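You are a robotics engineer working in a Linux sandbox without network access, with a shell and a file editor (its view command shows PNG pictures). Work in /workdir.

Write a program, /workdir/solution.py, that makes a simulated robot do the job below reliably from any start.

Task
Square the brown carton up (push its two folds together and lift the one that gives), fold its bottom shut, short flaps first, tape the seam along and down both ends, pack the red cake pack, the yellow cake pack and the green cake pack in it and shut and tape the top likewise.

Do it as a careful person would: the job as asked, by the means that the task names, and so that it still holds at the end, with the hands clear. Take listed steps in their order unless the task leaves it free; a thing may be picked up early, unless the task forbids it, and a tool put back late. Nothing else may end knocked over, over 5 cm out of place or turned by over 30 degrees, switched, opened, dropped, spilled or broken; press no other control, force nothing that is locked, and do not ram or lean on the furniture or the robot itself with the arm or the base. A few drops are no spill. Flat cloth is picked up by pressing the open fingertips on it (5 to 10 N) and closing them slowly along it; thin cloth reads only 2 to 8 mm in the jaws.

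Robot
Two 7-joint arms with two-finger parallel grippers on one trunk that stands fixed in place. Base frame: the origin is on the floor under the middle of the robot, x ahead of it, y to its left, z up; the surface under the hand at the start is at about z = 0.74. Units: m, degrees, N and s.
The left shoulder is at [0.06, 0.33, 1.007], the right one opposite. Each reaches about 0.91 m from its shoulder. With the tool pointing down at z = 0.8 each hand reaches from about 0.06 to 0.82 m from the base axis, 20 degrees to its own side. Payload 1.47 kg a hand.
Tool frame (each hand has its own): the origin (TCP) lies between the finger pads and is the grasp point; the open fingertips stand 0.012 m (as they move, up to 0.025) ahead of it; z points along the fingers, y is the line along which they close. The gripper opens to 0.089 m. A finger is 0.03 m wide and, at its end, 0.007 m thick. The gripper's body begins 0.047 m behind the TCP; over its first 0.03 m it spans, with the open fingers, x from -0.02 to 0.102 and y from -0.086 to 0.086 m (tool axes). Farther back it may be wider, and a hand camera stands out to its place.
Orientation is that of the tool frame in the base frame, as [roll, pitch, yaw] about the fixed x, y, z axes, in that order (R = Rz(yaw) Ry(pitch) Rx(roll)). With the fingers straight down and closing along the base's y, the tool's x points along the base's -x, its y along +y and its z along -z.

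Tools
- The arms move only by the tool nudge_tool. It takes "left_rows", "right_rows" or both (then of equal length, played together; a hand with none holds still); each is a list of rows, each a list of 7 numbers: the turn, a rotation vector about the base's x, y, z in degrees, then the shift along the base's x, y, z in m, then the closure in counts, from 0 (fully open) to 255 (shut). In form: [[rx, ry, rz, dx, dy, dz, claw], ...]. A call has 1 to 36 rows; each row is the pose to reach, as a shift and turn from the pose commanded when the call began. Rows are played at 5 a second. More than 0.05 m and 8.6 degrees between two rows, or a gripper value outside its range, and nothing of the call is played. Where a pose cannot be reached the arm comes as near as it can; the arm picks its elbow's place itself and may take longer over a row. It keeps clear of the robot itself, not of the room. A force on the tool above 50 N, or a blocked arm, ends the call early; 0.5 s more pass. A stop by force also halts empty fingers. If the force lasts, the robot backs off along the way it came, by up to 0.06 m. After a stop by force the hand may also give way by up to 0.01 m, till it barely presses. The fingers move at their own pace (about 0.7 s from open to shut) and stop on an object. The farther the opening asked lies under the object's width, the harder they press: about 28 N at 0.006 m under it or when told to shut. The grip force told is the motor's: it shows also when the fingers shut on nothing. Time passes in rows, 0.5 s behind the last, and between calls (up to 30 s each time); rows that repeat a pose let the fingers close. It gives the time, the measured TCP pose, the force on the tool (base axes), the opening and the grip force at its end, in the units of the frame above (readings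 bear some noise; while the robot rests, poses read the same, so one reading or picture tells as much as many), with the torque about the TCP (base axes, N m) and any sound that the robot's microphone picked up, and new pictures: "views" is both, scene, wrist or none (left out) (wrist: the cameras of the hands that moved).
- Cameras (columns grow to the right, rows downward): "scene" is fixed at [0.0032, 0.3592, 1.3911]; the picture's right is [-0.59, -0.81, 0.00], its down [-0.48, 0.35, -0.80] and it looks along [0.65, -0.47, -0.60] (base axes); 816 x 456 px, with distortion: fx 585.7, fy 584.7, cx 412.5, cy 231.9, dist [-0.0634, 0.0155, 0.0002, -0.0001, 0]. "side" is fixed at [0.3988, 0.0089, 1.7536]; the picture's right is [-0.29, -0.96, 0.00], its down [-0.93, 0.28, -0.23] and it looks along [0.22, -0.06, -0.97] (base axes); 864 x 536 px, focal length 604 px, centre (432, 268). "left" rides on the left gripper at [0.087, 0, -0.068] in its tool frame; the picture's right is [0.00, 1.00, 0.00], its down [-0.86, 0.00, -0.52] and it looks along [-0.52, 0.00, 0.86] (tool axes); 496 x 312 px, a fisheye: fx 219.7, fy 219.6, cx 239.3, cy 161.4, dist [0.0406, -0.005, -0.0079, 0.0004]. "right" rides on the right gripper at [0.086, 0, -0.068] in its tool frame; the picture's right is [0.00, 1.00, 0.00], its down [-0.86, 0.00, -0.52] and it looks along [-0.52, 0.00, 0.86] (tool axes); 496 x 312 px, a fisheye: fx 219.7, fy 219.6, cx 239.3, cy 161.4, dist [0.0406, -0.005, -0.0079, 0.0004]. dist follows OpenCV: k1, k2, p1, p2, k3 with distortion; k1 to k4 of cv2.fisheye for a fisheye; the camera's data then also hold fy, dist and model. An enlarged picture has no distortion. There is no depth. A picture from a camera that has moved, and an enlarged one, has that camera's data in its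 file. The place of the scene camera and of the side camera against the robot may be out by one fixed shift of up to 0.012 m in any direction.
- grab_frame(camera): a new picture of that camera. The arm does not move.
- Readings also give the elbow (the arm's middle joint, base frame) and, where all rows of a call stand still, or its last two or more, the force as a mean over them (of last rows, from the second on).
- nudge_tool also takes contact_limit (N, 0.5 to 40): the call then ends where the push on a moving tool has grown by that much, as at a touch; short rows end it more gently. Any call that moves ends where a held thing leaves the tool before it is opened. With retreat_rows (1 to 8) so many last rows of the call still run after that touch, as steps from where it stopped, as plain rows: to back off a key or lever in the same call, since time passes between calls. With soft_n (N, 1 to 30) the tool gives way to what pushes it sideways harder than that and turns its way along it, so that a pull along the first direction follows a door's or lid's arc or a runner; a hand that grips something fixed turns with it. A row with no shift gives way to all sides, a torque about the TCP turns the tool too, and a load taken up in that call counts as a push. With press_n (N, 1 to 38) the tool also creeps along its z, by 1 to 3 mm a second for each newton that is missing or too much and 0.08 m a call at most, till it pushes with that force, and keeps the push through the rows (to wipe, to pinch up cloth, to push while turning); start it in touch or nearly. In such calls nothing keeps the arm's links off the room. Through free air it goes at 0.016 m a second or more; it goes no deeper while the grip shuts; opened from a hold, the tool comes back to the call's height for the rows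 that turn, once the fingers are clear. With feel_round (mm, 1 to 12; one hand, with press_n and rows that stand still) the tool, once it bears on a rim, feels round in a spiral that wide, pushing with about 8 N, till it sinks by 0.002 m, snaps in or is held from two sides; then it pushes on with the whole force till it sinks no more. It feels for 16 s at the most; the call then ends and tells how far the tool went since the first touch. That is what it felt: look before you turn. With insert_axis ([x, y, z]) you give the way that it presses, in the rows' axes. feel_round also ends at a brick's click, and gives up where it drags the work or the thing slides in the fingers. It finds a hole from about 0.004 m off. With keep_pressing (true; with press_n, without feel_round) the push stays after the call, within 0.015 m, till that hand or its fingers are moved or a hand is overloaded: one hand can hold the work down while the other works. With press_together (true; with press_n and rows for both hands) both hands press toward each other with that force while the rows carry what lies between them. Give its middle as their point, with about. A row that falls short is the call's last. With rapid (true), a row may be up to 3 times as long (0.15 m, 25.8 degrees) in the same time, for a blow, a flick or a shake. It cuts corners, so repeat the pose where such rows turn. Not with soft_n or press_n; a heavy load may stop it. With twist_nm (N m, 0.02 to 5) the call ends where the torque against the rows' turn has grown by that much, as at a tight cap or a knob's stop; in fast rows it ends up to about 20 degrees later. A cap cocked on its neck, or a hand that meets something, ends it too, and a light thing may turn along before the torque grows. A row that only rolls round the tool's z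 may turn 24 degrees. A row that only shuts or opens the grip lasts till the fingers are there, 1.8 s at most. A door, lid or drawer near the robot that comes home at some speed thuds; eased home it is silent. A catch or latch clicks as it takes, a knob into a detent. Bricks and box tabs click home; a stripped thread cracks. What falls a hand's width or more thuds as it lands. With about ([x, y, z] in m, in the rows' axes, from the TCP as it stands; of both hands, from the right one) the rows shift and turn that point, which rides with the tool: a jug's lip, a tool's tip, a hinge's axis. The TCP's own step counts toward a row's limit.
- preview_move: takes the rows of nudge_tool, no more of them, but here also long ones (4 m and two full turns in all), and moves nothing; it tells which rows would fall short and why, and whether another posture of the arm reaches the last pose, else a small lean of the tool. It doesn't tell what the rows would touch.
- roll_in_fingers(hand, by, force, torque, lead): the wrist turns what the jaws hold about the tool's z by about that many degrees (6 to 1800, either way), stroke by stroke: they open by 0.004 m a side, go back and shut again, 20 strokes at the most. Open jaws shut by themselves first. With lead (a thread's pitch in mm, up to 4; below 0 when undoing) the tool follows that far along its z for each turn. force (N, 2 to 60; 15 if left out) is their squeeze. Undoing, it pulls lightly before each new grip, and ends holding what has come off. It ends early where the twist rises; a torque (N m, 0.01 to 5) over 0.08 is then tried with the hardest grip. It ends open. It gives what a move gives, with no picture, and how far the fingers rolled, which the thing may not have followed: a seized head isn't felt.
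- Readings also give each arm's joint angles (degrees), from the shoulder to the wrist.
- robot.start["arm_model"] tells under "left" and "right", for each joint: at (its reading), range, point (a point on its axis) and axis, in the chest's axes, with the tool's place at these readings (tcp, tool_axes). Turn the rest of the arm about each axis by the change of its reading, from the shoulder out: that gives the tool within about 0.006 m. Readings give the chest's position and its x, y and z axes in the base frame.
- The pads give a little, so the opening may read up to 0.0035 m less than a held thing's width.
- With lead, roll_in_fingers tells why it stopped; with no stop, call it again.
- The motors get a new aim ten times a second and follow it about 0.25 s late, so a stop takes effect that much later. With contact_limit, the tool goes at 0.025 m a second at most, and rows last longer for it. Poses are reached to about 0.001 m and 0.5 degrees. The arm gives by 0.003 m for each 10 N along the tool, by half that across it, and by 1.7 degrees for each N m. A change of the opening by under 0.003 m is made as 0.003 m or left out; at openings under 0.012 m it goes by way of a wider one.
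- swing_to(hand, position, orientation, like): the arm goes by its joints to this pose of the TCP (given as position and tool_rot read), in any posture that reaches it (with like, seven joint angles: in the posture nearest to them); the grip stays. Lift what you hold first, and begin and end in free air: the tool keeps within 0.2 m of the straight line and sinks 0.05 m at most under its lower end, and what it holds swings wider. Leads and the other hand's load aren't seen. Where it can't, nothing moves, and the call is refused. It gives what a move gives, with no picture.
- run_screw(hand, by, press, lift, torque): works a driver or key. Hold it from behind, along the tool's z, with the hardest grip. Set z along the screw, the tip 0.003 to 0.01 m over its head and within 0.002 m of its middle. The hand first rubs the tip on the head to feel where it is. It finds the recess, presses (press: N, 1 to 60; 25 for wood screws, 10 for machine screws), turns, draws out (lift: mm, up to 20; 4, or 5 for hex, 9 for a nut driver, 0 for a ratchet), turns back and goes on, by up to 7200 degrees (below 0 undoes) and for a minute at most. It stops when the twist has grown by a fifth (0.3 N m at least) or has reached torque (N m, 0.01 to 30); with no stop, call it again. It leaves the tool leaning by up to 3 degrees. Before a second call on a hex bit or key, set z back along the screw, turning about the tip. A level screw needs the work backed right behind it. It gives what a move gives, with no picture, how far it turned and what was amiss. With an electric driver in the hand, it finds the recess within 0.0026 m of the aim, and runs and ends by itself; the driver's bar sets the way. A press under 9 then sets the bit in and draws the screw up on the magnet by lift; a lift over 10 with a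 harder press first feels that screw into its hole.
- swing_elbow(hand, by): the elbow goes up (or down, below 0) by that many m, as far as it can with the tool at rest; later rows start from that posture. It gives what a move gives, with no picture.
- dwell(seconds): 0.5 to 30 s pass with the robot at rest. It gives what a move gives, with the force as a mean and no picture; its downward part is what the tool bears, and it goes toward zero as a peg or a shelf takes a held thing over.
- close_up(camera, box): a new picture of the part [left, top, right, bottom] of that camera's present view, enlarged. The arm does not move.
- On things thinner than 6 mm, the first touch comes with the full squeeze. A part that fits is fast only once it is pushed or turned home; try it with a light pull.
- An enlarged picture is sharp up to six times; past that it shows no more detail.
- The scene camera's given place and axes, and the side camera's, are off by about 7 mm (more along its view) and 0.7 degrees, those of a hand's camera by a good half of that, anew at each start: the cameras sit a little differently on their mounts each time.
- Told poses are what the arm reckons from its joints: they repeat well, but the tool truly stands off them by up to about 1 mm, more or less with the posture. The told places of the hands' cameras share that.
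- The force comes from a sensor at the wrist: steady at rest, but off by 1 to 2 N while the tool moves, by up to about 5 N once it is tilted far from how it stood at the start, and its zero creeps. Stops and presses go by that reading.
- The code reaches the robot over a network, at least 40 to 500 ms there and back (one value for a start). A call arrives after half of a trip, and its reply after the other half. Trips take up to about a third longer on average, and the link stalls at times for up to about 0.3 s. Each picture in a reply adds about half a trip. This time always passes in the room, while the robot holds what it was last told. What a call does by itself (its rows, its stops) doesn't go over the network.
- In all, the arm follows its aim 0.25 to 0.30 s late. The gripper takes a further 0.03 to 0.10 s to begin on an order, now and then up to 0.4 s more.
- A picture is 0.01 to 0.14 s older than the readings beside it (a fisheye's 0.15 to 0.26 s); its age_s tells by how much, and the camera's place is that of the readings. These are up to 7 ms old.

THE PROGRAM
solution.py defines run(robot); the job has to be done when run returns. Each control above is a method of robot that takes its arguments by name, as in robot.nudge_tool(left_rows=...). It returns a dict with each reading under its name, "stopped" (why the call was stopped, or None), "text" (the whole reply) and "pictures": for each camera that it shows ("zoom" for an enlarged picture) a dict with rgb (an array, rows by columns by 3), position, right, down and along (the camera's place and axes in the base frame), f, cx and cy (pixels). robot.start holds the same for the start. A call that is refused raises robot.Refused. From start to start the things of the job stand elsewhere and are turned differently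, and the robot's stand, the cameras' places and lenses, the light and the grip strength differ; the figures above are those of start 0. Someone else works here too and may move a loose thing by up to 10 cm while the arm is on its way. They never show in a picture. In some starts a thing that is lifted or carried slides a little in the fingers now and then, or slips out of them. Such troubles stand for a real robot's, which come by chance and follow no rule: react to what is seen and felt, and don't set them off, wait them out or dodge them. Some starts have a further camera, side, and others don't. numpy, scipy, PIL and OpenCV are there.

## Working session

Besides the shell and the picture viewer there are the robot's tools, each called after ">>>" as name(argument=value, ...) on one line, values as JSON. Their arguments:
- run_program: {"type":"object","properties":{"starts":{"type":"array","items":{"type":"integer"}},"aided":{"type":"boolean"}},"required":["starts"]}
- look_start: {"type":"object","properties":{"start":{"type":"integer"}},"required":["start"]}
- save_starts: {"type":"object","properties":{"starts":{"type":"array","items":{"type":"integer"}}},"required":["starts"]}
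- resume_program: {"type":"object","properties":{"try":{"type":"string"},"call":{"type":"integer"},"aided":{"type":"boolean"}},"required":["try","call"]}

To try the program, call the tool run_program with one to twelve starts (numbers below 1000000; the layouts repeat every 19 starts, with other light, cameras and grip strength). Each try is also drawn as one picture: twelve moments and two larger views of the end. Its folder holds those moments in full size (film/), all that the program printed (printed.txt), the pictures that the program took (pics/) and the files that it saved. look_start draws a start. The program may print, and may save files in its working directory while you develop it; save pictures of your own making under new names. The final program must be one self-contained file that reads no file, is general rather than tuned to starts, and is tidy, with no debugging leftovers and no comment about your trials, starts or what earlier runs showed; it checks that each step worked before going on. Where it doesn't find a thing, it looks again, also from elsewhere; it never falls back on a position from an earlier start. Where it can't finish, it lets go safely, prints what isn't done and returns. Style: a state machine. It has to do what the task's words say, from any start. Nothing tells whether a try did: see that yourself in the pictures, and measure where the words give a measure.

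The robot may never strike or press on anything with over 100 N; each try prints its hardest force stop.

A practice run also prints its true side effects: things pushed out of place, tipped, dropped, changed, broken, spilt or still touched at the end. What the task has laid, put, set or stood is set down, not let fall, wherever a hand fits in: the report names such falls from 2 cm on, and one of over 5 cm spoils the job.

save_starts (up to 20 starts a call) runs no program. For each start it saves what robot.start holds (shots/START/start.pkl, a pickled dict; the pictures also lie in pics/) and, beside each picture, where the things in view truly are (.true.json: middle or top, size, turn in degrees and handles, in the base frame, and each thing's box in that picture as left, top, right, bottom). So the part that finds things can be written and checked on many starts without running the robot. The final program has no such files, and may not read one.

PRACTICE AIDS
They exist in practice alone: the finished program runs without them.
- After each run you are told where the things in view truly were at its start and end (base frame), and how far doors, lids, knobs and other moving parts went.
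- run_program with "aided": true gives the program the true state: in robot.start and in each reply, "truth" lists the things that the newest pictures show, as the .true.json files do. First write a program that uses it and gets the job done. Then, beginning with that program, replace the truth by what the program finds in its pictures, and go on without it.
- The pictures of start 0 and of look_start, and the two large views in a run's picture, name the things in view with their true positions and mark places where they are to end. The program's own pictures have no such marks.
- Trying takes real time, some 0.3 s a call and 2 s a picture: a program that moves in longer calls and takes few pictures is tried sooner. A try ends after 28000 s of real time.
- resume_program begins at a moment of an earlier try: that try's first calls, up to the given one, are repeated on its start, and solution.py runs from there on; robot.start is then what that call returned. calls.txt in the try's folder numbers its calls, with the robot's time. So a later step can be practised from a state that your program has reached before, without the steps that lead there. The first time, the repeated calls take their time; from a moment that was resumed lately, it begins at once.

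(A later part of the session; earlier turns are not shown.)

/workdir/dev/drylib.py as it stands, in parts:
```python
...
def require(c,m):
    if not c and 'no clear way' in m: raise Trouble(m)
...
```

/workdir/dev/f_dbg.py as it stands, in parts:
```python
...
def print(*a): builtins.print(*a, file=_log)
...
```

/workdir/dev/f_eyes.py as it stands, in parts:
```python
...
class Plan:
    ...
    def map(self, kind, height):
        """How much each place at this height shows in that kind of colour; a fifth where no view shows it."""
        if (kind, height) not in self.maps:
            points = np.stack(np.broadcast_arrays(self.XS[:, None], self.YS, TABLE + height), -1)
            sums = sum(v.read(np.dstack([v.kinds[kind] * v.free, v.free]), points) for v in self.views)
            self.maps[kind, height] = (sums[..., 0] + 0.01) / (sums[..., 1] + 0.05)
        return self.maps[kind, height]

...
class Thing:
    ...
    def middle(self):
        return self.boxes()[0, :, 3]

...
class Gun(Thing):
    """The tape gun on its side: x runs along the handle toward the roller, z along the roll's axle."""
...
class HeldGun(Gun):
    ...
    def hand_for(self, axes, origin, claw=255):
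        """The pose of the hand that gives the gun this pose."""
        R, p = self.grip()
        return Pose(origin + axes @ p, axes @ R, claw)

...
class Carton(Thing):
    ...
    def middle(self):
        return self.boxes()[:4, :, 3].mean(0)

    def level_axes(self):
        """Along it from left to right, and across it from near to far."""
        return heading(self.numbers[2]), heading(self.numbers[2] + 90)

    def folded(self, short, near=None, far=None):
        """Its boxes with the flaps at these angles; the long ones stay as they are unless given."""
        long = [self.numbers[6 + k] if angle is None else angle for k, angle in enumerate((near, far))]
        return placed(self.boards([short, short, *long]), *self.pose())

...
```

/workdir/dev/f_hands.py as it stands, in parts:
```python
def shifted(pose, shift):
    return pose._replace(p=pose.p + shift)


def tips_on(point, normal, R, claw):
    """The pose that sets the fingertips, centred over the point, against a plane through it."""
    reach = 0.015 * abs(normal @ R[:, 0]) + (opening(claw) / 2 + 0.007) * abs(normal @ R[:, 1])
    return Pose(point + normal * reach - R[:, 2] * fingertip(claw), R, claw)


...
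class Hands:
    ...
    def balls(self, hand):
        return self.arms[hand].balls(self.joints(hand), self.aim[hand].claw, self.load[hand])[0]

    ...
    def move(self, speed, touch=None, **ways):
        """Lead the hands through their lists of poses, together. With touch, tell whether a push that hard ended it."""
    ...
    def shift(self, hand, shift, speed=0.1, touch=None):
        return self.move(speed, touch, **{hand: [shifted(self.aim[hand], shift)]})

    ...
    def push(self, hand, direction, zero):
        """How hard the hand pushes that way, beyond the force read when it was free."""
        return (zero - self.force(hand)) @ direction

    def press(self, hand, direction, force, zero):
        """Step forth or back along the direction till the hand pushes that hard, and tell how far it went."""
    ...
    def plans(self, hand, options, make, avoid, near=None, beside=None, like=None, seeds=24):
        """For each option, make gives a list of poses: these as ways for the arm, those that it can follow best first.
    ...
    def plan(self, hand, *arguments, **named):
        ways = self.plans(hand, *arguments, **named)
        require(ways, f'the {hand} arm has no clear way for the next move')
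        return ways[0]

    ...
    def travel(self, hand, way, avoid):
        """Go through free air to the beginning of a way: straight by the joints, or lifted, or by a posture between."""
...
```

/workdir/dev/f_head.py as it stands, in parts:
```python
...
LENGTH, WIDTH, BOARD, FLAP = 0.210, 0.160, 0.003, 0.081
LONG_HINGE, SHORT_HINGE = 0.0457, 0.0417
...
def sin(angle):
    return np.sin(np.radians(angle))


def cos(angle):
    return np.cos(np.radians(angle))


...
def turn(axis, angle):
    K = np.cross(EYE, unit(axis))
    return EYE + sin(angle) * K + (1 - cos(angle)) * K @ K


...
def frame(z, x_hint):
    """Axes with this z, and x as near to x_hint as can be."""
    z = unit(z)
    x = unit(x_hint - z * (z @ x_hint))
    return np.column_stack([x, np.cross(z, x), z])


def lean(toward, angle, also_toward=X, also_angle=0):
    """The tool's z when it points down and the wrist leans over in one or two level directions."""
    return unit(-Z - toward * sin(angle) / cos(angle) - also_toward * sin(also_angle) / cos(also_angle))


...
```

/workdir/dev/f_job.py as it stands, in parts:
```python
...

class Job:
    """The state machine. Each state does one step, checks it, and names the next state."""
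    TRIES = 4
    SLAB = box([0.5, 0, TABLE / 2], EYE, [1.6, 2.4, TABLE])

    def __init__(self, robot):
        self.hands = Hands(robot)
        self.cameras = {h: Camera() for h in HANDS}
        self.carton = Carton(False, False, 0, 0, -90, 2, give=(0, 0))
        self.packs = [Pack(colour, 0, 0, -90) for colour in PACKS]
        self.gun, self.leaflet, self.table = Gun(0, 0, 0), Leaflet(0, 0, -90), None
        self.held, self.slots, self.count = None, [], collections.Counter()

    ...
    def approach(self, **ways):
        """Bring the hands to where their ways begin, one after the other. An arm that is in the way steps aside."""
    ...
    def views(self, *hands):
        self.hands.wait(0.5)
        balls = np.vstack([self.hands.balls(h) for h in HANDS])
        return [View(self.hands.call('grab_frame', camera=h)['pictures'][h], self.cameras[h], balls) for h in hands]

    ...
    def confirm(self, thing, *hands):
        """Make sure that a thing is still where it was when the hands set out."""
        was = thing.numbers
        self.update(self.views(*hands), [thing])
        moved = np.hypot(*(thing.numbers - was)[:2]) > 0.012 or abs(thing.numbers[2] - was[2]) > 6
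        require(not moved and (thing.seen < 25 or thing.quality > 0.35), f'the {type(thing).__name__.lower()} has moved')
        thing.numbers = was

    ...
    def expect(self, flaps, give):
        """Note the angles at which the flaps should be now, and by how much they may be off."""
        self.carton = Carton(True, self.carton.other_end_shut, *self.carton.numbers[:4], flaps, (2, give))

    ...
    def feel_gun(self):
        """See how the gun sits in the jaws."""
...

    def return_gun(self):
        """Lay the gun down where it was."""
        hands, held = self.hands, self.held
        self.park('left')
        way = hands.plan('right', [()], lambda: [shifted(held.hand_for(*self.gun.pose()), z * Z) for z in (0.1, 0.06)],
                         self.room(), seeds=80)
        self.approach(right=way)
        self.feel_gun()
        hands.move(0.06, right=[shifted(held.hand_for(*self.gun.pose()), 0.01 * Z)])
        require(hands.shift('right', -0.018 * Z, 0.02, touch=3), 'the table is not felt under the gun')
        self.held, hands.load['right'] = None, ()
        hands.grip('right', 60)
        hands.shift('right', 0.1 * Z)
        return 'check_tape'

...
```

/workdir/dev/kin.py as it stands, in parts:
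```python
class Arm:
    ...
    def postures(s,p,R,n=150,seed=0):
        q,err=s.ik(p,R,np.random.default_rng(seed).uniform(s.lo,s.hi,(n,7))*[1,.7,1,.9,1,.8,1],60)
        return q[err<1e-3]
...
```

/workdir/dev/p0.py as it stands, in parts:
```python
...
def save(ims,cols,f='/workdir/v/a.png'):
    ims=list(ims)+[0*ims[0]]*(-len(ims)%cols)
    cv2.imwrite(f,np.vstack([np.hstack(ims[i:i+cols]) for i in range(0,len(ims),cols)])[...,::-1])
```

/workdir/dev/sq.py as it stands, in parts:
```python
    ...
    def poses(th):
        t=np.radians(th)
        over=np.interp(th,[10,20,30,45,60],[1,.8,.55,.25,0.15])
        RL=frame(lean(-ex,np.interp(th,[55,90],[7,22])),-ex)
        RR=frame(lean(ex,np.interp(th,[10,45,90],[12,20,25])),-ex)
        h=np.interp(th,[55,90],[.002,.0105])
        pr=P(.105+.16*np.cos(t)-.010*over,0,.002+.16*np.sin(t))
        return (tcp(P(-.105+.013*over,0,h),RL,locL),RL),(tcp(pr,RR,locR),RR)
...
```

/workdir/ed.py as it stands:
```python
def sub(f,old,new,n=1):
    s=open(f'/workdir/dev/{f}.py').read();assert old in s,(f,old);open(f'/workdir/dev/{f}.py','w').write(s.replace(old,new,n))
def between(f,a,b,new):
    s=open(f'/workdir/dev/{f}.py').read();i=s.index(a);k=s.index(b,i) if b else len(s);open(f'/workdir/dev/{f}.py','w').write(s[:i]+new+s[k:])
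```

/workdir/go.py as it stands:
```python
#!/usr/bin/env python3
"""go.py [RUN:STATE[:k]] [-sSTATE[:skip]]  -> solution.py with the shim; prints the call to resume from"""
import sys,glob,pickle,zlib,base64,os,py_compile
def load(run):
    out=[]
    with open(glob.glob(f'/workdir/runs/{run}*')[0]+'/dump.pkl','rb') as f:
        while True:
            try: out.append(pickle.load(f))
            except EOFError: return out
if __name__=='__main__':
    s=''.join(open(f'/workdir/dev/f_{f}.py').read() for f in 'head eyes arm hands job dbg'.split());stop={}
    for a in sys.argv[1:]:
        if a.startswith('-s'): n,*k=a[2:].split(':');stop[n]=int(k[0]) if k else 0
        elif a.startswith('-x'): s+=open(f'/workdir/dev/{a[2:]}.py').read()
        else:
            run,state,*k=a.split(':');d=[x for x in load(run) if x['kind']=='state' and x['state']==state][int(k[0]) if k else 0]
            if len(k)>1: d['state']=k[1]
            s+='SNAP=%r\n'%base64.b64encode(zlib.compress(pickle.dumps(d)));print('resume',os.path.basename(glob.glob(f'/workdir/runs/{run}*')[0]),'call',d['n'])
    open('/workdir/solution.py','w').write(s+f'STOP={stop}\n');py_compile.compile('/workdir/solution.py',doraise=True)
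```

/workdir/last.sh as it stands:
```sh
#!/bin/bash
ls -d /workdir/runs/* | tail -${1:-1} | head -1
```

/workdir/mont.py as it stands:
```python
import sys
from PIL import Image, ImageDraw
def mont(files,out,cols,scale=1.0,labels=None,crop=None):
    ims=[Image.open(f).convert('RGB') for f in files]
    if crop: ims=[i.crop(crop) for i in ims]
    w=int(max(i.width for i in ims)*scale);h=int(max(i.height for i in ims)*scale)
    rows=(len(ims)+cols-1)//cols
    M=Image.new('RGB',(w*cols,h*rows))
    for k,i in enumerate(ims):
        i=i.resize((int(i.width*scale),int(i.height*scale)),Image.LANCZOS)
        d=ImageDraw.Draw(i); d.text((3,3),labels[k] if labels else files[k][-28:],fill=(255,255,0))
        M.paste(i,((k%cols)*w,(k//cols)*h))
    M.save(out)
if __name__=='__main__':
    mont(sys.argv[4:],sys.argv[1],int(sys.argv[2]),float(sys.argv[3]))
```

View /workdir/v/a.png

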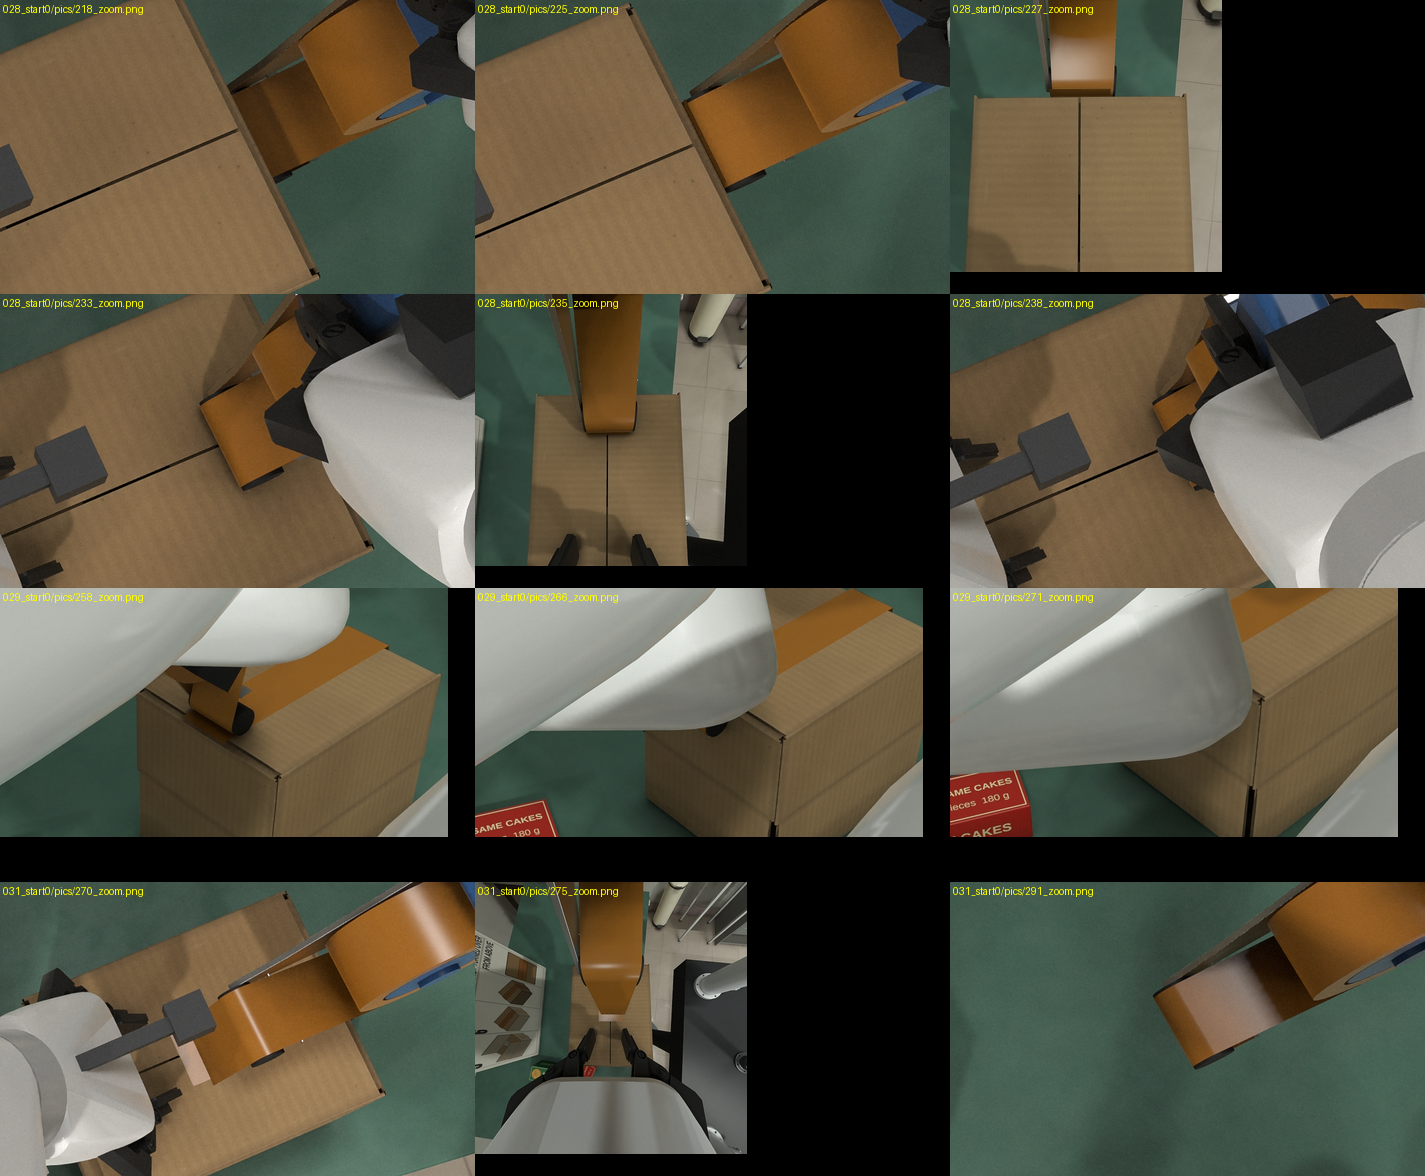

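```bash
cd /workdir && head -12 runs/028*/calls.txt | cut -c1-200; grep -c rip runs/0{28,29,30,31}*/{calls.txt,log.txt,printed.txt}; cut -c1-150 runs/029*/log.txt | grep -v "true\|gun\|grip" | head -40; ls -d runs/00[1-6]*/pics/*zoom.png | tr '\n' ' '
```

```text
1 1.9 s swing_to
2 7.1 s swing_to
3 8.7 s nudge_tool
4 10.6 s nudge_tool
5 12.6 s nudge_tool
6 15.5 s nudge_tool
7 15.6 s grab_frame
8 19.5 s nudge_tool
9 19.6 s grab_frame
10 45.3 s dwell
11 48.5 s nudge_tool
12 48.6 s grab_frame
runs/028_start0/calls.txt:0
runs/028_start0/log.txt:3
runs/028_start0/printed.txt:0
runs/029_start0/calls.txt:0
runs/029_start0/log.txt:4
runs/029_start0/printed.txt:0
runs/030_start0/calls.txt:0
runs/030_start0/log.txt:3
runs/030_start0/printed.txt:0
runs/031_start0/calls.txt:0
runs/031_start0/log.txt:1
runs/031_start0/printed.txt:0
[3] left off roller [-47.5   1.   13.5] F [-0.9  0.8  9.9] L [-0.7 -0.7 -0.3] w 0.0221  
[7] left away roller [-46.9   1.   13.4] F [-0.9  0.6  9.9] L [-0.4 -1.3 -0.3] w 0.0221  
[9] (0, 0.01, 65) roller [ 2.8  1.9 13.5] F [-0.3  0.5  7.6] L [-0.8 -0.7 -0.4] w 0.0221 rip, rip, rip 
[10] (0.05, 0.01, 52) roller [50.6  2.  12.5] F [-0.1  0.9  6.5] L [-0.5 -0.9 -0.3] w 0.0221 rip, rip 
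[11] (0.09, 0.01, 42) roller [89.2  2.4 12. ] F [-0.2  1.4  4.5] L [-0.6 -0.8 -0.5] w 0.0221 rip, rip, rip 
[15] (0.105, 0.011, 40) roller [104.4   2.7  11.9] F [0.1 0.8 4.4] L [-0.5 -0.8 -0.3] w 0.0221  
[16] (0.113, 0.01, 40) roller [116.2   2.3   7.4] F [-0.2  0.9  0.1] L [-0.4 -1.  -0.2] w 0.0221  
[17] (0.119, 0.003, 40) roller [119.4   1.8   2.4] F [-0.1  0.9 -0.1] L [-0.4 -1.1 -0.1] w 0.0221  
[19] (0.12, -0.01, 40) roller [120.7   1.5 -10.7] F [ 0.4  0.9 -0.1] L [-0.6 -1.1  0. ] w 0.0221  
[23] (0.12, -0.025, 40) roller [120.2   2.1 -25.3] F [0.2 0.8 0.1] L [-0.5 -0.9 -0.2] w 0.0221  
[24] (0.12, -0.05, 40) roller [120.4   2.5 -50.5] F [-0.1  0.8 -0.1] L [-0.2 -1.  -0.1] w 0.0221  
[28] (0.121, -0.05, 50) roller [121.7   3.3 -50.7] F [-0.   0.6 -0.2] L [-0.5 -1.2 -0.5] w 0.0221  
[30] (0.121, -0.05, 56) roller [121.8   3.4 -50.4] F [0.6 0.4 0.1] L [-0.6 -1.1 -0.4] w 0.0221  
[32] (0.121, -0.05, 62) roller [121.6   2.6 -50.1] F [0.6 0.7 0.4] L [-0.6 -1.2 -0.4] w 0.0221  
[34] (0.121, -0.05, 68) roller [121.9   2.3 -50.8] F [ 0.2  0.5 -0.1] L [-0.6 -1.3 -0.4] w 0.0221  
[36] (0.121, -0.05, 75) roller [122.6   1.6 -50.9] F [0.8 0.3 0.3] L [-0.6 -0.9 -0.5] w 0.0221  
[37]  roller [122.6   1.6 -50.9] F [0.8 0.3 0.3] L [-0.6 -0.9 -0.5] w 0.0221  
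[42] (0.15, -0.05, 75) roller [150.9   1.5 -50.3] F [ 0.1  0.1 -0.1] L [-0.2 -1.3 -0.4] w 0.0221  
runs/002_start7/pics/001_zoom.png runs/002_start7/pics/002_zoom.png runs/002_start7/pics/003_zoom.png runs/002_start7/pics/004_zoom.png runs/002_start7/pics/005_zoom.png runs/002_start7/pics/006_zoom.png runs/002_start7/pics/007_zoom.png runs/002_start7/pics/008_zoom.png runs/002_start7/pics/009_zoom.png runs/003_start18/pics/004_zoom.png runs/003_start18/pics/006_zoom.png runs/003_start18/pics/008_zoom.png runs/003_start18/pics/011_zoom.png runs/003_start18/pics/015_zoom.png runs/003_start18/pics/020_zoom.png runs/003_start18/pics/023_zoom.png runs/003_start18/pics/025_zoom.png runs/003_start18/pics/027_zoom.png runs/004_start9/pics/024_zoom.png runs/004_start9/pics/027_zoom.png runs/004_start9/pics/030_zoom.png runs/004_start9/pics/034_zoom.png runs/004_start9/pics/036_zoom.png runs/005_start0/pics/006_zoom.png runs/006_start0/pics/023_zoom.png 
```

```bash
cd /workdir && python3 mont.py v/a.png 3 0.5 runs/002_start7/pics/00[1-9]_zoom.png
```

```text
(no output)
```

View /workdir/v/a.png

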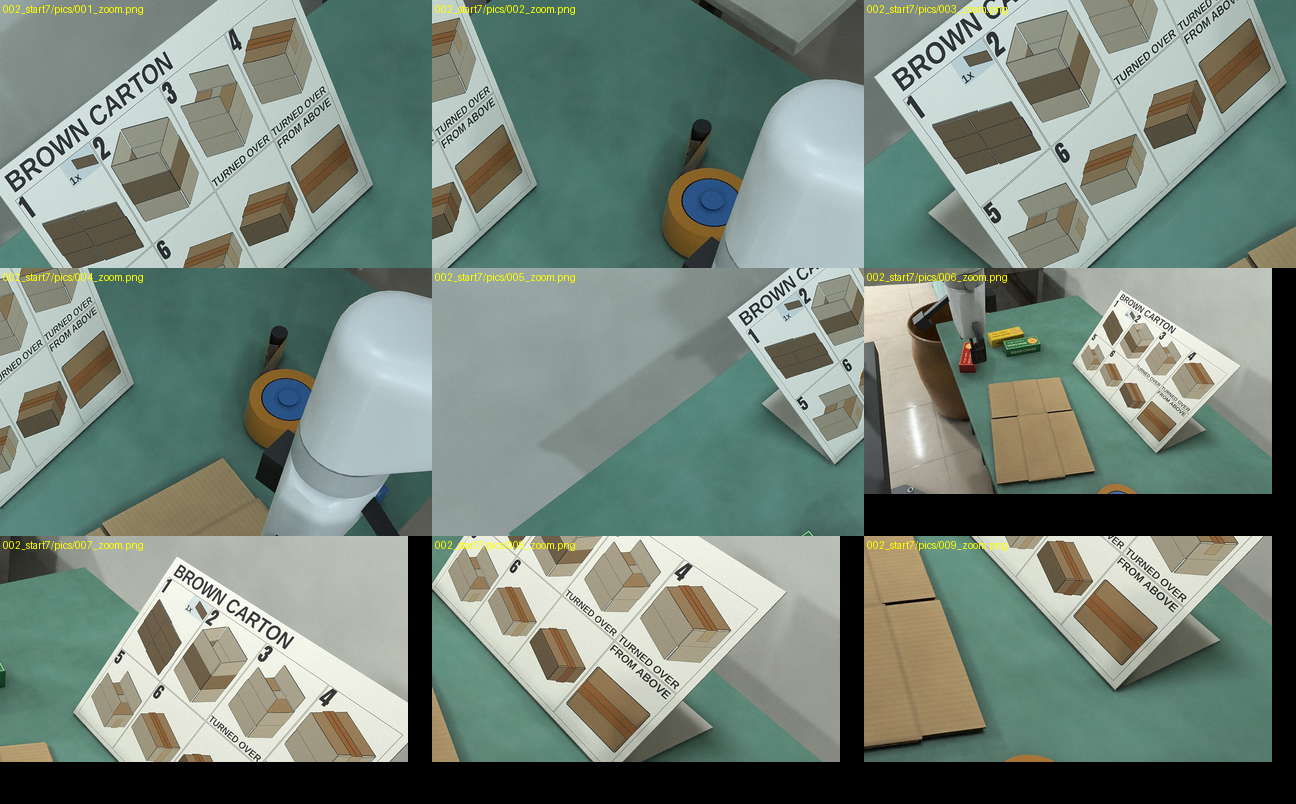

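```bash
cd /workdir && python3 -c "
from PIL import Image
a=Image.open('runs/002_start7/pics/008_zoom.png');print(a.size)
b=a.crop((400,70,620,270)).resize((660,600),Image.LANCZOS)
c=a.crop((100,70,330,310)).resize((575,600),Image.LANCZOS)
d=Image.new('RGB',(1240,600));d.paste(b,(0,0));d.paste(c,(660,0));d.save('v/a.png')"
```

```text
(816, 453)
```

View /workdir/v/a.png

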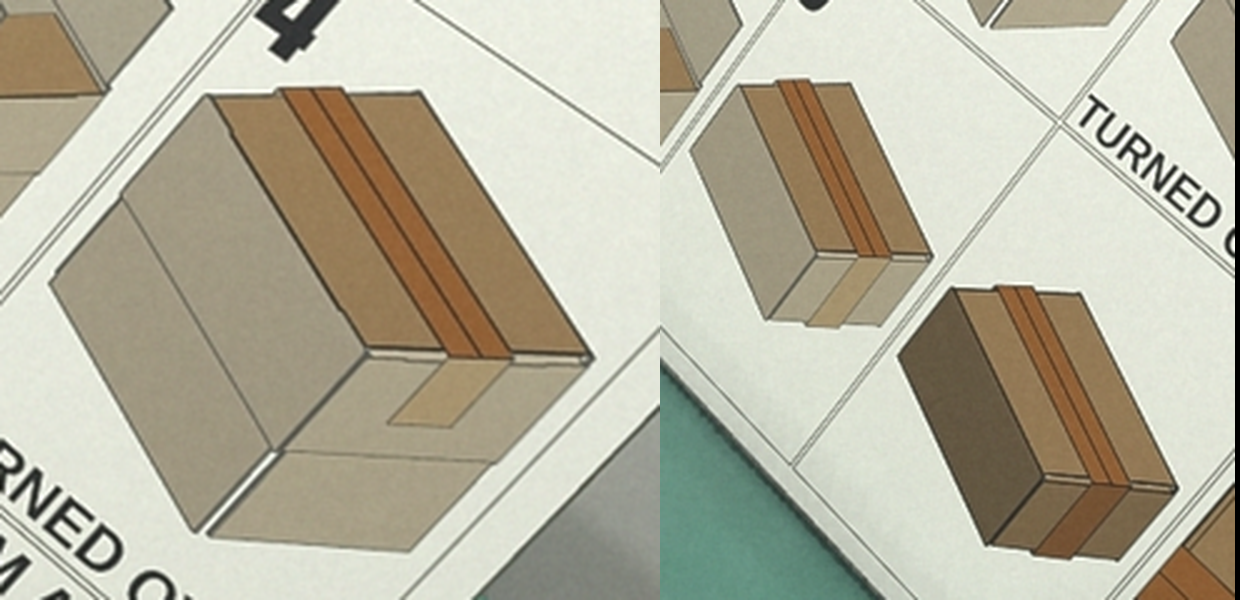

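```bash
cd /workdir
cat > dev/x1.py <<'E'

def prelude(self, hold=18):
    hands, carton, held = self.hands, self.carton, self.held
    (along, across), room = carton.level_axes(), self.room(carton)
    ahead = -along
    top = carton.middle() + (LONG_HINGE + BOARD / 2) * Z
    wall = LENGTH / 2 + BOARD + Gun.ROLLER_RADIUS
    def roller(s, z, rake):
        axes = np.column_stack([-ahead * cos(rake) - Z * sin(rake), -ahead * sin(rake) + Z * cos(rake), np.cross(Z, ahead)])
        return held.hand_for(axes, top + s * ahead + z * Z - axes @ Gun.ROLLER)
    return hands, carton, held, along, across, room, ahead, top, wall, roller
def tape(self):
    hands, carton, held, along, across, room, ahead, top, wall, roller = prelude(self)
    route = [(-wall - 0.045, 0.03, 86), (-wall - 0.02, -.055, 86), (-wall, -.055, 86), (-wall, -.055, 125), (-wall, 0, 125), (-.108,.014,90), (0,.014,65), (.108,.014,46)]
    self.feel_gun()
    way = hands.plan('right', [()], lambda: [roller(*at) for at in route], room, seeds=120)
    def straddle(s, tilt, side):
        R = frame(lean(ahead, tilt), side * ahead)
        return [tips_on(top + s * ahead + z * Z, Z, R, claw) for z, claw in ((0.1, 0), (0.05, 20), (0.02, 95), (0, 95))]
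    first = hands.plan('left', itertools.product((0.06, 0.075), (25, 35, 45), (-1, 1)), straddle, room,
                       [carton.folded(90, a, a) for a in (50, 50, 75, 90)], [np.vstack(way.balls[:6])] * 4)
    self.approach(left=first, right=way)
    self.feel_gun()
    zero = hands.force('left')
    hands.move(0.06, left=first.poses[1:])
    hands.press('left', -Z, 20, zero)
    def run(speed, *stations): hands.move(speed, right=[roller(*at) for at in stations])
    run(0.08, route[0], route[1])
    for rake, force in ((86, 7), (105, 3), (125, 3), (125, 7)):
        print('TEST', rake, force)
        run(0.08, (-wall - 0.02, -.055, rake), (-wall - 0.004, -.055, rake))
        zero = hands.force('right')
        s = -wall - .004 + hands.press('right', ahead, force, zero)
        hands.heard = ''
        run(0.02, (s, -.015, rake))
        print('  force', hands.push('right', ahead, zero), 's', s)
        run(0.08, (-wall - 0.11, -.015, rake))
        print('  heard', hands.heard)
        if hands.heard: break
    self.views('left')
    raise Halt
Job.tape = tape
E
./go.py 035:tape -xx1
```

```text
resume 035_start0 call 178
```

>>> resume_program(try="035_start0", call=178, aided=true)

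```text
start 0: the program ran to its end; ended at 349 s after 26 calls; force stops 0; side effects: order back bottom is still touched; order front bottom is still touched; order gun is still touched; picture: runs/039_start0/film.png
truly, at the start (base frame, m): brown carton middle [0.583, -0.168, 0.742], turned -117.0 degrees; red cake pack middle [0.583, 0.136, 0.759], turned -107.0 degrees; brown carton inside top [0.547, -0.15, 0.823], turned -117.0 degrees; yellow cake pack middle [0.624, 0.28, 0.759], turned -2.0 degrees; green cake pack middle [0.728, 0.133, 0.759], turned 178.0 degrees; brown carton back bottom flap middle [0.433, -0.271, 0.751], turned to 0.0 degrees (shut 90.0, open 0.0); brown carton right bottom flap middle [0.425, -0.295, 0.745], turned to -0.0 degrees (shut 90.0, open 0.0); brown carton front bottom flap middle [0.506, -0.128, 0.742], turned to 0.0 degrees (shut 90.0, open 0.0); brown carton back wall middle [0.51, -0.31, 0.751], turned to 178.0 degrees (shut 90.0, open 0.0); brown carton left bottom flap middle [0.521, -0.108, 0.748], turned to 0.0 degrees (shut 90.0, open 0.0); brown carton left wall middle [0.594, -0.145, 0.748], turned to 2.0 degrees (shut 90.0, open 0.0); brown carton back top flap middle [0.587, -0.349, 0.751], turned to 0.0 degrees (shut 90.0, open 0.0); brown carton front top flap middle [0.66, -0.207, 0.742], turned to 0.0 degrees (shut 90.0, open 0.0); brown carton left top flap middle [0.668, -0.183, 0.748], turned to 0.0 degrees (shut 90.0, open 0.0)
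truly, at the end (base frame, m): brown carton middle [0.403, -0.158, 0.866], turned -71.0 degrees; red cake pack middle [0.583, 0.136, 0.759], turned -107.0 degrees; brown carton inside top [0.481, -0.131, 0.906], turned -71.0 degrees; yellow cake pack middle [0.624, 0.28, 0.759], turned -2.0 degrees; green cake pack middle [0.728, 0.133, 0.759], turned 178.0 degrees; brown carton left bottom flap middle [0.459, -0.069, 0.908], turned to 90.0 degrees (shut 90.0, open 0.0); brown carton left wall middle [0.447, -0.03, 0.866], turned to 89.7 degrees (shut 90.0, open 0.0); brown carton front bottom flap middle [0.442, -0.145, 0.912], turned to 90.3 degrees (shut 90.0, open 0.0); brown carton back bottom flap middle [0.52, -0.119, 0.912], turned to 90.3 degrees (shut 90.0, open 0.0); blue tape gun middle [0.567, -0.387, 1.045], turned -57.0 degrees; brown carton back wall middle [0.559, -0.106, 0.866], turned to 90.4 degrees (shut 90.0, open 0.0); brown carton right bottom flap middle [0.502, -0.194, 0.908], turned to 90.0 degrees (shut 90.0, open 0.0); brown carton left top flap middle [0.447, -0.031, 0.784], turned to 0.0 degrees (shut 90.0, open 0.0); brown carton right wall middle [0.515, -0.233, 0.866], turned to 89.7 degrees (shut 90.0, open 0.0); brown carton right top flap middle [0.515, -0.233, 0.784], turned to -0.0 degrees (shut 90.0, open 0.0)
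truly, parts that move: brown carton back bottom flap turns from 90 (shut) to 0 (open) degrees: 0 at the start, 0 to 90.3 on the way, 90.3 at the end; brown carton right bottom flap turns from 90 (shut) to 0 (open) degrees: -0 at the start, -0 to 90 on the way, 90 at the end; brown carton front bottom flap turns from 90 (shut) to 0 (open) degrees: 0 at the start, 0 to 90.3 on the way, 90.3 at the end; brown carton back wall turns from 90 (shut) to 0 (open) degrees: 178 at the start, 90.3 to 178 on the way, 90.4 at the end; brown carton left bottom flap turns from 90 (shut) to 0 (open) degrees: 0 at the start, 0 to 90 on the way, 90 at the end; brown carton left wall turns from 90 (shut) to 0 (open) degrees: 2 at the start, 2 to 89.7 on the way, 89.7 at the end; brown carton back top flap turns from 90 (shut) to 0 (open) degrees: 0 at the start, 0 to 3.7 on the way, 3.5 at the end; brown carton front top flap turns from 90 (shut) to 0 (open) degrees: 0 at the start, -0.4 to 2.1 on the way, -0.2 at the end
```

```bash
cd /workdir && cut -c1-170 $(./last.sh)/log.txt | grep -v "true\|swing"
```

```text
== tape call 178 t=0 cpu=0
    plan right () [1.5 0.7 0.6 1.5] [ -63.   -6.   51.   92. -153.  -54.  -40.]
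    plan left (0.075, 25, -1) [1.5 1.5 1.5 1.5] [-101.    2.  143.  116.   15.   44.  -38.]
      [189] nudge t=331 L[ 0.45  -0.054  0.945] F[ 1.4 -1.3  7.6] w0.0564 g0 
      [190] nudge t=332 L[ 0.45  -0.054  0.94 ] F[ 1.2 -0.8  7.9] w0.0564 g2 
      [191] nudge t=333 L[ 0.45  -0.054  0.937] F[-0.2 -0.4 13.9] w0.0569 g4 
      [192] nudge t=334 L[ 0.452 -0.054  0.937] F[-2.1  2.7 19.8] w0.0581 g7 
      [193] nudge t=336 R[ 0.528 -0.282  1.077] F[-0.8  0.6 -3.6] w0.0221 g28 
TEST 86 7
      [194] nudge t=338 R[ 0.523 -0.267  1.077] F[-0.7  0.5 -3.5] w0.0221 g28 
      [195] nudge t=338 R[ 0.522 -0.264  1.077] F[-0.5 -0.2 -3.3] w0.0221 g28 
      [196] nudge t=339 R[ 0.521 -0.261  1.077] F[-0.2 -1.5 -3.4] w0.0221 g28 
      [197] nudge t=340 R[ 0.52  -0.259  1.078] F[ 0.8 -3.3 -3.7] w0.0221 g28 
      [198] nudge t=341 R[ 0.519 -0.258  1.077] F[ 1.  -4.1 -4.1] w0.0221 g28 
      [199] nudge t=342 R[ 0.519 -0.257  1.077] F[ 0.9 -4.4 -3.4] w0.0221 g28 
      [200] nudge t=343 R[ 0.519 -0.256  1.078] F[ 0.8 -4.8 -3.3] w0.0221 g28 
      [201] nudge t=345 R[ 0.519 -0.256  1.117] F[ 0.8 -4.7 -3.9] w0.0221 g28 heard=rip, rip
  force 5.402942751787717 s -0.11099747812075982
      [202] nudge t=348 R[ 0.558 -0.367  1.118] F[-0.7  0.7 -3.3] w0.0221 g28 heard=snap
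  heard rip, ripsnap
== end call 204 t=349 cpu=1 Carton[ 0.477 -0.134][-70.6  90.8  87.   87.   53.   48.8] q0.47/113 red[   0.58     0.136 -108.298] q0.00/0 yellow[   0.623    0.279 -182.069
```

```bash
cd /workdir
cat ed.py; python3 - <<'E'
from ed import *
between('dev/f_hands.py', "    def press(self, hand, direction, force, zero):", "    def plans(self, hand, options", '''    def press(self, hand, direction, force, zero, give=0.0007):
        """Step forth or back along the direction till the hand pushes that hard, and tell how far it went.

        give is how far the hand yields to one newton."""
        gone = 0
        for _ in range(10):
            missing = force - self.push(hand, direction, zero)
            if -0.3 * force < missing < 0.1 * force:
                break
            step = np.clip(missing * give, -4 * give, 0.002 + 0.3 * give * force)
            gone += step
            require(abs(gone) <= 0.013 + 1.5 * give * force, f'the {hand} hand did not meet what it was to press on')
            self.shift(hand, step * direction, 0.03)
        return gone

''')
E
sed -n '/def press/,/def plans/p' dev/f_hands.py
```

```text
def sub(f,old,new,n=1):
    s=open(f'/workdir/dev/{f}.py').read();assert old in s,(f,old);open(f'/workdir/dev/{f}.py','w').write(s.replace(old,new,n))
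def between(f,a,b,new):
    s=open(f'/workdir/dev/{f}.py').read();i=s.index(a);k=s.index(b,i) if b else len(s);open(f'/workdir/dev/{f}.py','w').write(s[:i]+new+s[k:])
    def press(self, hand, direction, force, zero):
        """Step forth or back along the direction till the hand pushes that hard, and tell how far it went."""
        gone = 0
        for _ in range(10):
            missing = force - self.push(hand, direction, zero)
            if abs(missing) < 0.25 * force:
                return gone
            step = np.clip(missing * 0.0007, -0.003, 0.002 + 0.0002 * force)
            gone += step
            require(abs(gone) <= 0.013 + 0.001 * force, f'the {hand} hand did not meet what it was to press on')
            self.shift(hand, step * direction, 0.03)
        return gone

    def plans(self, hand, options, make, avoid, near=None, beside=None, like=None, seeds=24):Traceback (most recent call last):
  File "<stdin>", line 2, in <module>
  File "/workdir/ed.py", line 4, in between
    s=open(f'/workdir/dev/{f}.py').read();i=s.index(a);k=s.index(b,i) if b else len(s);open(f'/workdir/dev/{f}.py','w').write(s[:i]+new+s[k:])
      ~~~~^^^^^^^^^^^^^^^^^^^^^^^^
FileNotFoundError: [Errno 2] No such file or directory: '/workdir/dev/dev/f_hands.py.py'
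```

```bash
cd /workdir && python3 - <<'E'
from ed import *
between('f_hands', "    def press(self, hand, direction, force, zero):", "    def plans(self, hand, options", '''    def press(self, hand, direction, force, zero, give=0.0007):
        """Step forth or back along the direction till the hand pushes that hard, and tell how far it went.

        give is how far the hand yields to one newton."""
        gone = 0
        for _ in range(10):
            missing = force - self.push(hand, direction, zero)
            if -0.3 * force < missing < 0.1 * force:
                break
            step = np.clip(missing * give, -4 * give, 0.002 + 0.3 * give * force)
            gone += step
            require(abs(gone) <= 0.013 + 1.5 * give * force, f'the {hand} hand did not meet what it was to press on')
            self.shift(hand, step * direction, 0.03)
        return gone

''')
sub('f_job', '''class Job:
''', '''class Seam:
    """The way of the gun's roller: up the right wall of a shut carton, along its top and down its left wall.

    A station on it is how far ahead of the top's middle the roller is, how high over it, and the gun's rake."""
    WALL, TAIL = LENGTH / 2 + BOARD + Gun.ROLLER_RADIUS, 0.052

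    def __init__(self, carton, gun, first_rake):
        self.gun, self.ahead = gun, -carton.level_axes()[0]
        self.top = carton.middle() + (LONG_HINGE + BOARD / 2) * Z
        self.up = [(-self.WALL, z, first_rake) for z in (-self.TAIL, -0.005)]
        self.over = [(s, Gun.ROLLER_RADIUS, np.interp(s, [-0.104, 0.104], [first_rake, 43]))
                     for s in (-0.104, -0.07, -0.035, 0.01, 0.06, 0.104)]
        self.down = [(self.WALL, z, 43) for z in (-0.009, -self.TAIL)]

    def point(self, s, z):
        return self.top + s * self.ahead + z * Z

    def pose(self, station, ahead=0.0, up=0.0):
        """The pose of the hand that has the roller at a station, or that far off it."""
        s, z, rake = station
        axes = np.column_stack([-self.ahead * cos(rake) - Z * sin(rake), Z * cos(rake) - self.ahead * sin(rake),
                                np.cross(Z, self.ahead)])
        return self.gun.hand_for(axes, self.point(s + ahead, z + up) - axes @ Gun.ROLLER)

    def give(self, station, inward):
        """How far the roller yields to one newton, most of it by twisting the wrist."""
        lever = np.cross(self.point(*station[:2]) - self.pose(station).p, inward)
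        return 0.0003 + 0.03 * lever @ lever

    def route(self):
        return [self.pose(self.up[0], -0.045, 0.08), self.pose(self.up[0], -0.02), *map(self.pose, self.up + self.over + self.down),
                self.pose(self.down[1], 0.03, 0.04), self.pose(self.down[1], 0.05, 0.1)]


class Job:
''')
between('f_job', "    def tape(self):", "    def return_gun(self):", '''    def lay(self, seam, stations, inward, zero):
        """Roll the tape on from the first of these stations to the last; again and harder if it is not heard to unroll."""
        hands = self.hands
        while True:
            hands.heard = ''
            hands.press('right', inward, self.roller_force, zero, seam.give(stations[0], inward))
            for last, station in zip(stations, stations[1:]):
                give = seam.give(station, inward)
                depth = (hands.aim['right'].p - seam.pose(last).p) @ inward + self.roller_force * (give - seam.give(last, inward))
                hands.move(0.035, right=[shifted(seam.pose(station), depth * inward)])
                hands.press('right', inward, self.roller_force, zero, give)
            if 'rip' in hands.heard or self.roller_force > 8:
                return
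            self.roller_force += 1
            hands.move(0.05, right=[shifted(seam.pose(station), -0.004 * inward) for station in stations[::-1]])

    def tape(self):
        """One strip: up the right wall, along the seam and down the left wall, while the left hand holds the flaps."""
        hands, carton = self.hands, self.carton
        across, room, shut = carton.level_axes()[1], self.room(carton), carton.folded(90, 90, 90)
        self.feel_gun()
        ways = [w._replace(score=w.score + 0.03 * w.option[0]) for w in hands.plans(
            'right', [(112,), (100,), (88,)], lambda rake: Seam(carton, self.held, rake).route(), room, seeds=80)]
        require(ways, 'the gun has no clear way along the seam')
        way = max(ways, key=lambda w: w.score)
        seam = Seam(carton, self.held, *way.option)
        ahead = seam.ahead

        def pin(s, toward, tilt, facing):
            out = turn(Z, toward) @ ahead
            R = frame(lean(out, tilt), turn(Z, facing) @ out)
            return [tips_on(seam.point(s, z) + (0.05 + z / 3) * across, Z, R, 225) for z in (0.04, 0.004, 0)]

        def straddle(s, tilt, side):
            R = frame(lean(ahead, tilt), side * ahead)
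            return [tips_on(seam.point(s, z), Z, R, claw) for z, claw in ((0.1, 0), (0.05, 20), (0.02, 95), (0, 95))]

        second = hands.plan('left', itertools.product((-0.03, 0, 0.03, 0.06), (-40, -55, -70, -90), (25, 38, 50), (0, 180)),
                            pin, room, [shut] * 3, [np.vstack(way.balls[6:])] * 3)
        first = hands.plan('left', itertools.product((0.06, 0.075), (25, 35, 45), (-1, 1)), straddle, room,
                           [carton.folded(90, a, a) for a in (50, 50, 75, 90)], [np.vstack(way.balls[:7])] * 4, second.postures[0])
        self.approach(left=first, right=way)
        self.confirm(carton, 'left')
        self.feel_gun()
        zero = hands.force('left')
        hands.move(0.06, left=first.poses[1:])
        hands.press('left', -Z, 20, zero)

        hands.move(0.08, right=[*seam.route()[:2], seam.pose(seam.up[0], -0.004)])
        self.lay(seam, seam.up, ahead, hands.force('right'))
        hands.move(0.04, right=[seam.pose(seam.up[1], -0.002), seam.pose(seam.up[1], 0, 0.017), seam.pose(seam.over[0], -0.007, 0.004),
                                seam.pose(seam.over[0], 0, 0.004)])
        zero = hands.force('right')
        self.lay(seam, seam.over[:3], -Z, zero)
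        hands.shift('left', 0.05 * Z + 0.02 * ahead, 0.06)
        hands.travel('left', second, [*room, *shut])
        hands.move(0.06, left=second.poses[1:2])
        hands.press('left', -Z, 20, hands.force('left'))
        self.lay(seam, seam.over[2:], -Z, zero)
        hands.move(0.04, right=[seam.pose(seam.over[-1], 0.012, 0.002), seam.pose(seam.down[0], 0.003, 0.016), seam.pose(seam.down[0], 0.004)])
        self.lay(seam, seam.down, -ahead, hands.force('right'))
        hands.move(0.05, right=[seam.pose(seam.down[1], 0.005), *seam.route()[-2:]])
        for extra in (0.13, 0.16):
            if 'snap' not in hands.heard:
                hands.move(0.05, right=[seam.pose(seam.down[1], 0.05, extra)])
        hands.move(0.08, left=second.poses[:1])
        self.expect((90,) * 4, (1, 1, 8, 8))
        return 'return_gun'

''')
sub('f_job', "self.held, self.slots, self.count = None, [], collections.Counter()", "self.held, self.roller_force, self.count = None, 6.5, collections.Counter()")
E
./go.py 035:tape -sturn_over
```

```text
resume 035_start0 call 178
```

>>> resume_program(try="035_start0", call=178, aided=true)

```text
start 0: the program ran to its end; ended at 471 s after 103 calls; force stops 0; side effects: none; picture: runs/040_start0/film.png
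truly, at the start (base frame, m): brown carton middle [0.583, -0.168, 0.742], turned -117.0 degrees; red cake pack middle [0.583, 0.136, 0.759], turned -107.0 degrees; brown carton inside top [0.547, -0.15, 0.823], turned -117.0 degrees; yellow cake pack middle [0.624, 0.28, 0.759], turned -2.0 degrees; green cake pack middle [0.728, 0.133, 0.759], turned 178.0 degrees; brown carton back bottom flap middle [0.433, -0.271, 0.751], turned to 0.0 degrees (shut 90.0, open 0.0); brown carton right bottom flap middle [0.425, -0.295, 0.745], turned to -0.0 degrees (shut 90.0, open 0.0); brown carton front bottom flap middle [0.506, -0.128, 0.742], turned to 0.0 degrees (shut 90.0, open 0.0); brown carton back wall middle [0.51, -0.31, 0.751], turned to 178.0 degrees (shut 90.0, open 0.0); brown carton left bottom flap middle [0.521, -0.108, 0.748], turned to 0.0 degrees (shut 90.0, open 0.0); brown carton left wall middle [0.594, -0.145, 0.748], turned to 2.0 degrees (shut 90.0, open 0.0); brown carton back top flap middle [0.587, -0.349, 0.751], turned to 0.0 degrees (shut 90.0, open 0.0); brown carton front top flap middle [0.66, -0.207, 0.742], turned to 0.0 degrees (shut 90.0, open 0.0); brown carton left top flap middle [0.668, -0.183, 0.748], turned to 0.0 degrees (shut 90.0, open 0.0)
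truly, at the end (base frame, m): brown carton middle [0.404, -0.16, 0.866], turned -71.0 degrees; red cake pack middle [0.583, 0.136, 0.759], turned -107.0 degrees; brown carton inside top [0.481, -0.133, 0.906], turned -71.0 degrees; yellow cake pack middle [0.624, 0.28, 0.759], turned -2.0 degrees; green cake pack middle [0.728, 0.133, 0.759], turned 178.0 degrees; brown carton right bottom flap middle [0.503, -0.195, 0.908], turned to 90.0 degrees (shut 90.0, open 0.0); brown carton left bottom flap middle [0.459, -0.071, 0.908], turned to 90.0 degrees (shut 90.0, open 0.0); brown carton right wall middle [0.516, -0.234, 0.866], turned to 89.6 degrees (shut 90.0, open 0.0); brown carton left wall middle [0.446, -0.032, 0.866], turned to 89.6 degrees (shut 90.0, open 0.0); brown carton back bottom flap middle [0.52, -0.12, 0.912], turned to 90.3 degrees (shut 90.0, open 0.0); brown carton front bottom flap middle [0.442, -0.146, 0.912], turned to 90.3 degrees (shut 90.0, open 0.0); brown carton back wall middle [0.558, -0.106, 0.866], turned to 90.4 degrees (shut 90.0, open 0.0); brown carton right top flap middle [0.516, -0.234, 0.784], turned to -0.0 degrees (shut 90.0, open 0.0); brown carton left top flap middle [0.446, -0.032, 0.784], turned to 0.0 degrees (shut 90.0, open 0.0); brown carton back top flap middle [0.557, -0.107, 0.78], turned to 2.0 degrees (shut 90.0, open 0.0); brown carton front top flap middle [0.404, -0.159, 0.78], turned to 0.6 degrees (shut 90.0, open 0.0)
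truly, parts that move: brown carton back bottom flap turns from 90 (shut) to 0 (open) degrees: 0 at the start, 0 to 90.3 on the way, 90.3 at the end; brown carton right bottom flap turns from 90 (shut) to 0 (open) degrees: -0 at the start, -0 to 90 on the way, 90 at the end; brown carton front bottom flap turns from 90 (shut) to 0 (open) degrees: 0 at the start, 0 to 90.3 on the way, 90.3 at the end; brown carton back wall turns from 90 (shut) to 0 (open) degrees: 178 at the start, 90.4 to 178 on the way, 90.4 at the end; brown carton left bottom flap turns from 90 (shut) to 0 (open) degrees: 0 at the start, 0 to 90 on the way, 90 at the end; brown carton left wall turns from 90 (shut) to 0 (open) degrees: 2 at the start, 2 to 89.6 on the way, 89.6 at the end; brown carton back top flap turns from 90 (shut) to 0 (open) degrees: 0 at the start, 0 to 3.9 on the way, 2 at the end; brown carton front top flap turns from 90 (shut) to 0 (open) degrees: 0 at the start, -0.6 to 2.1 on the way, 0.6 at the end
```

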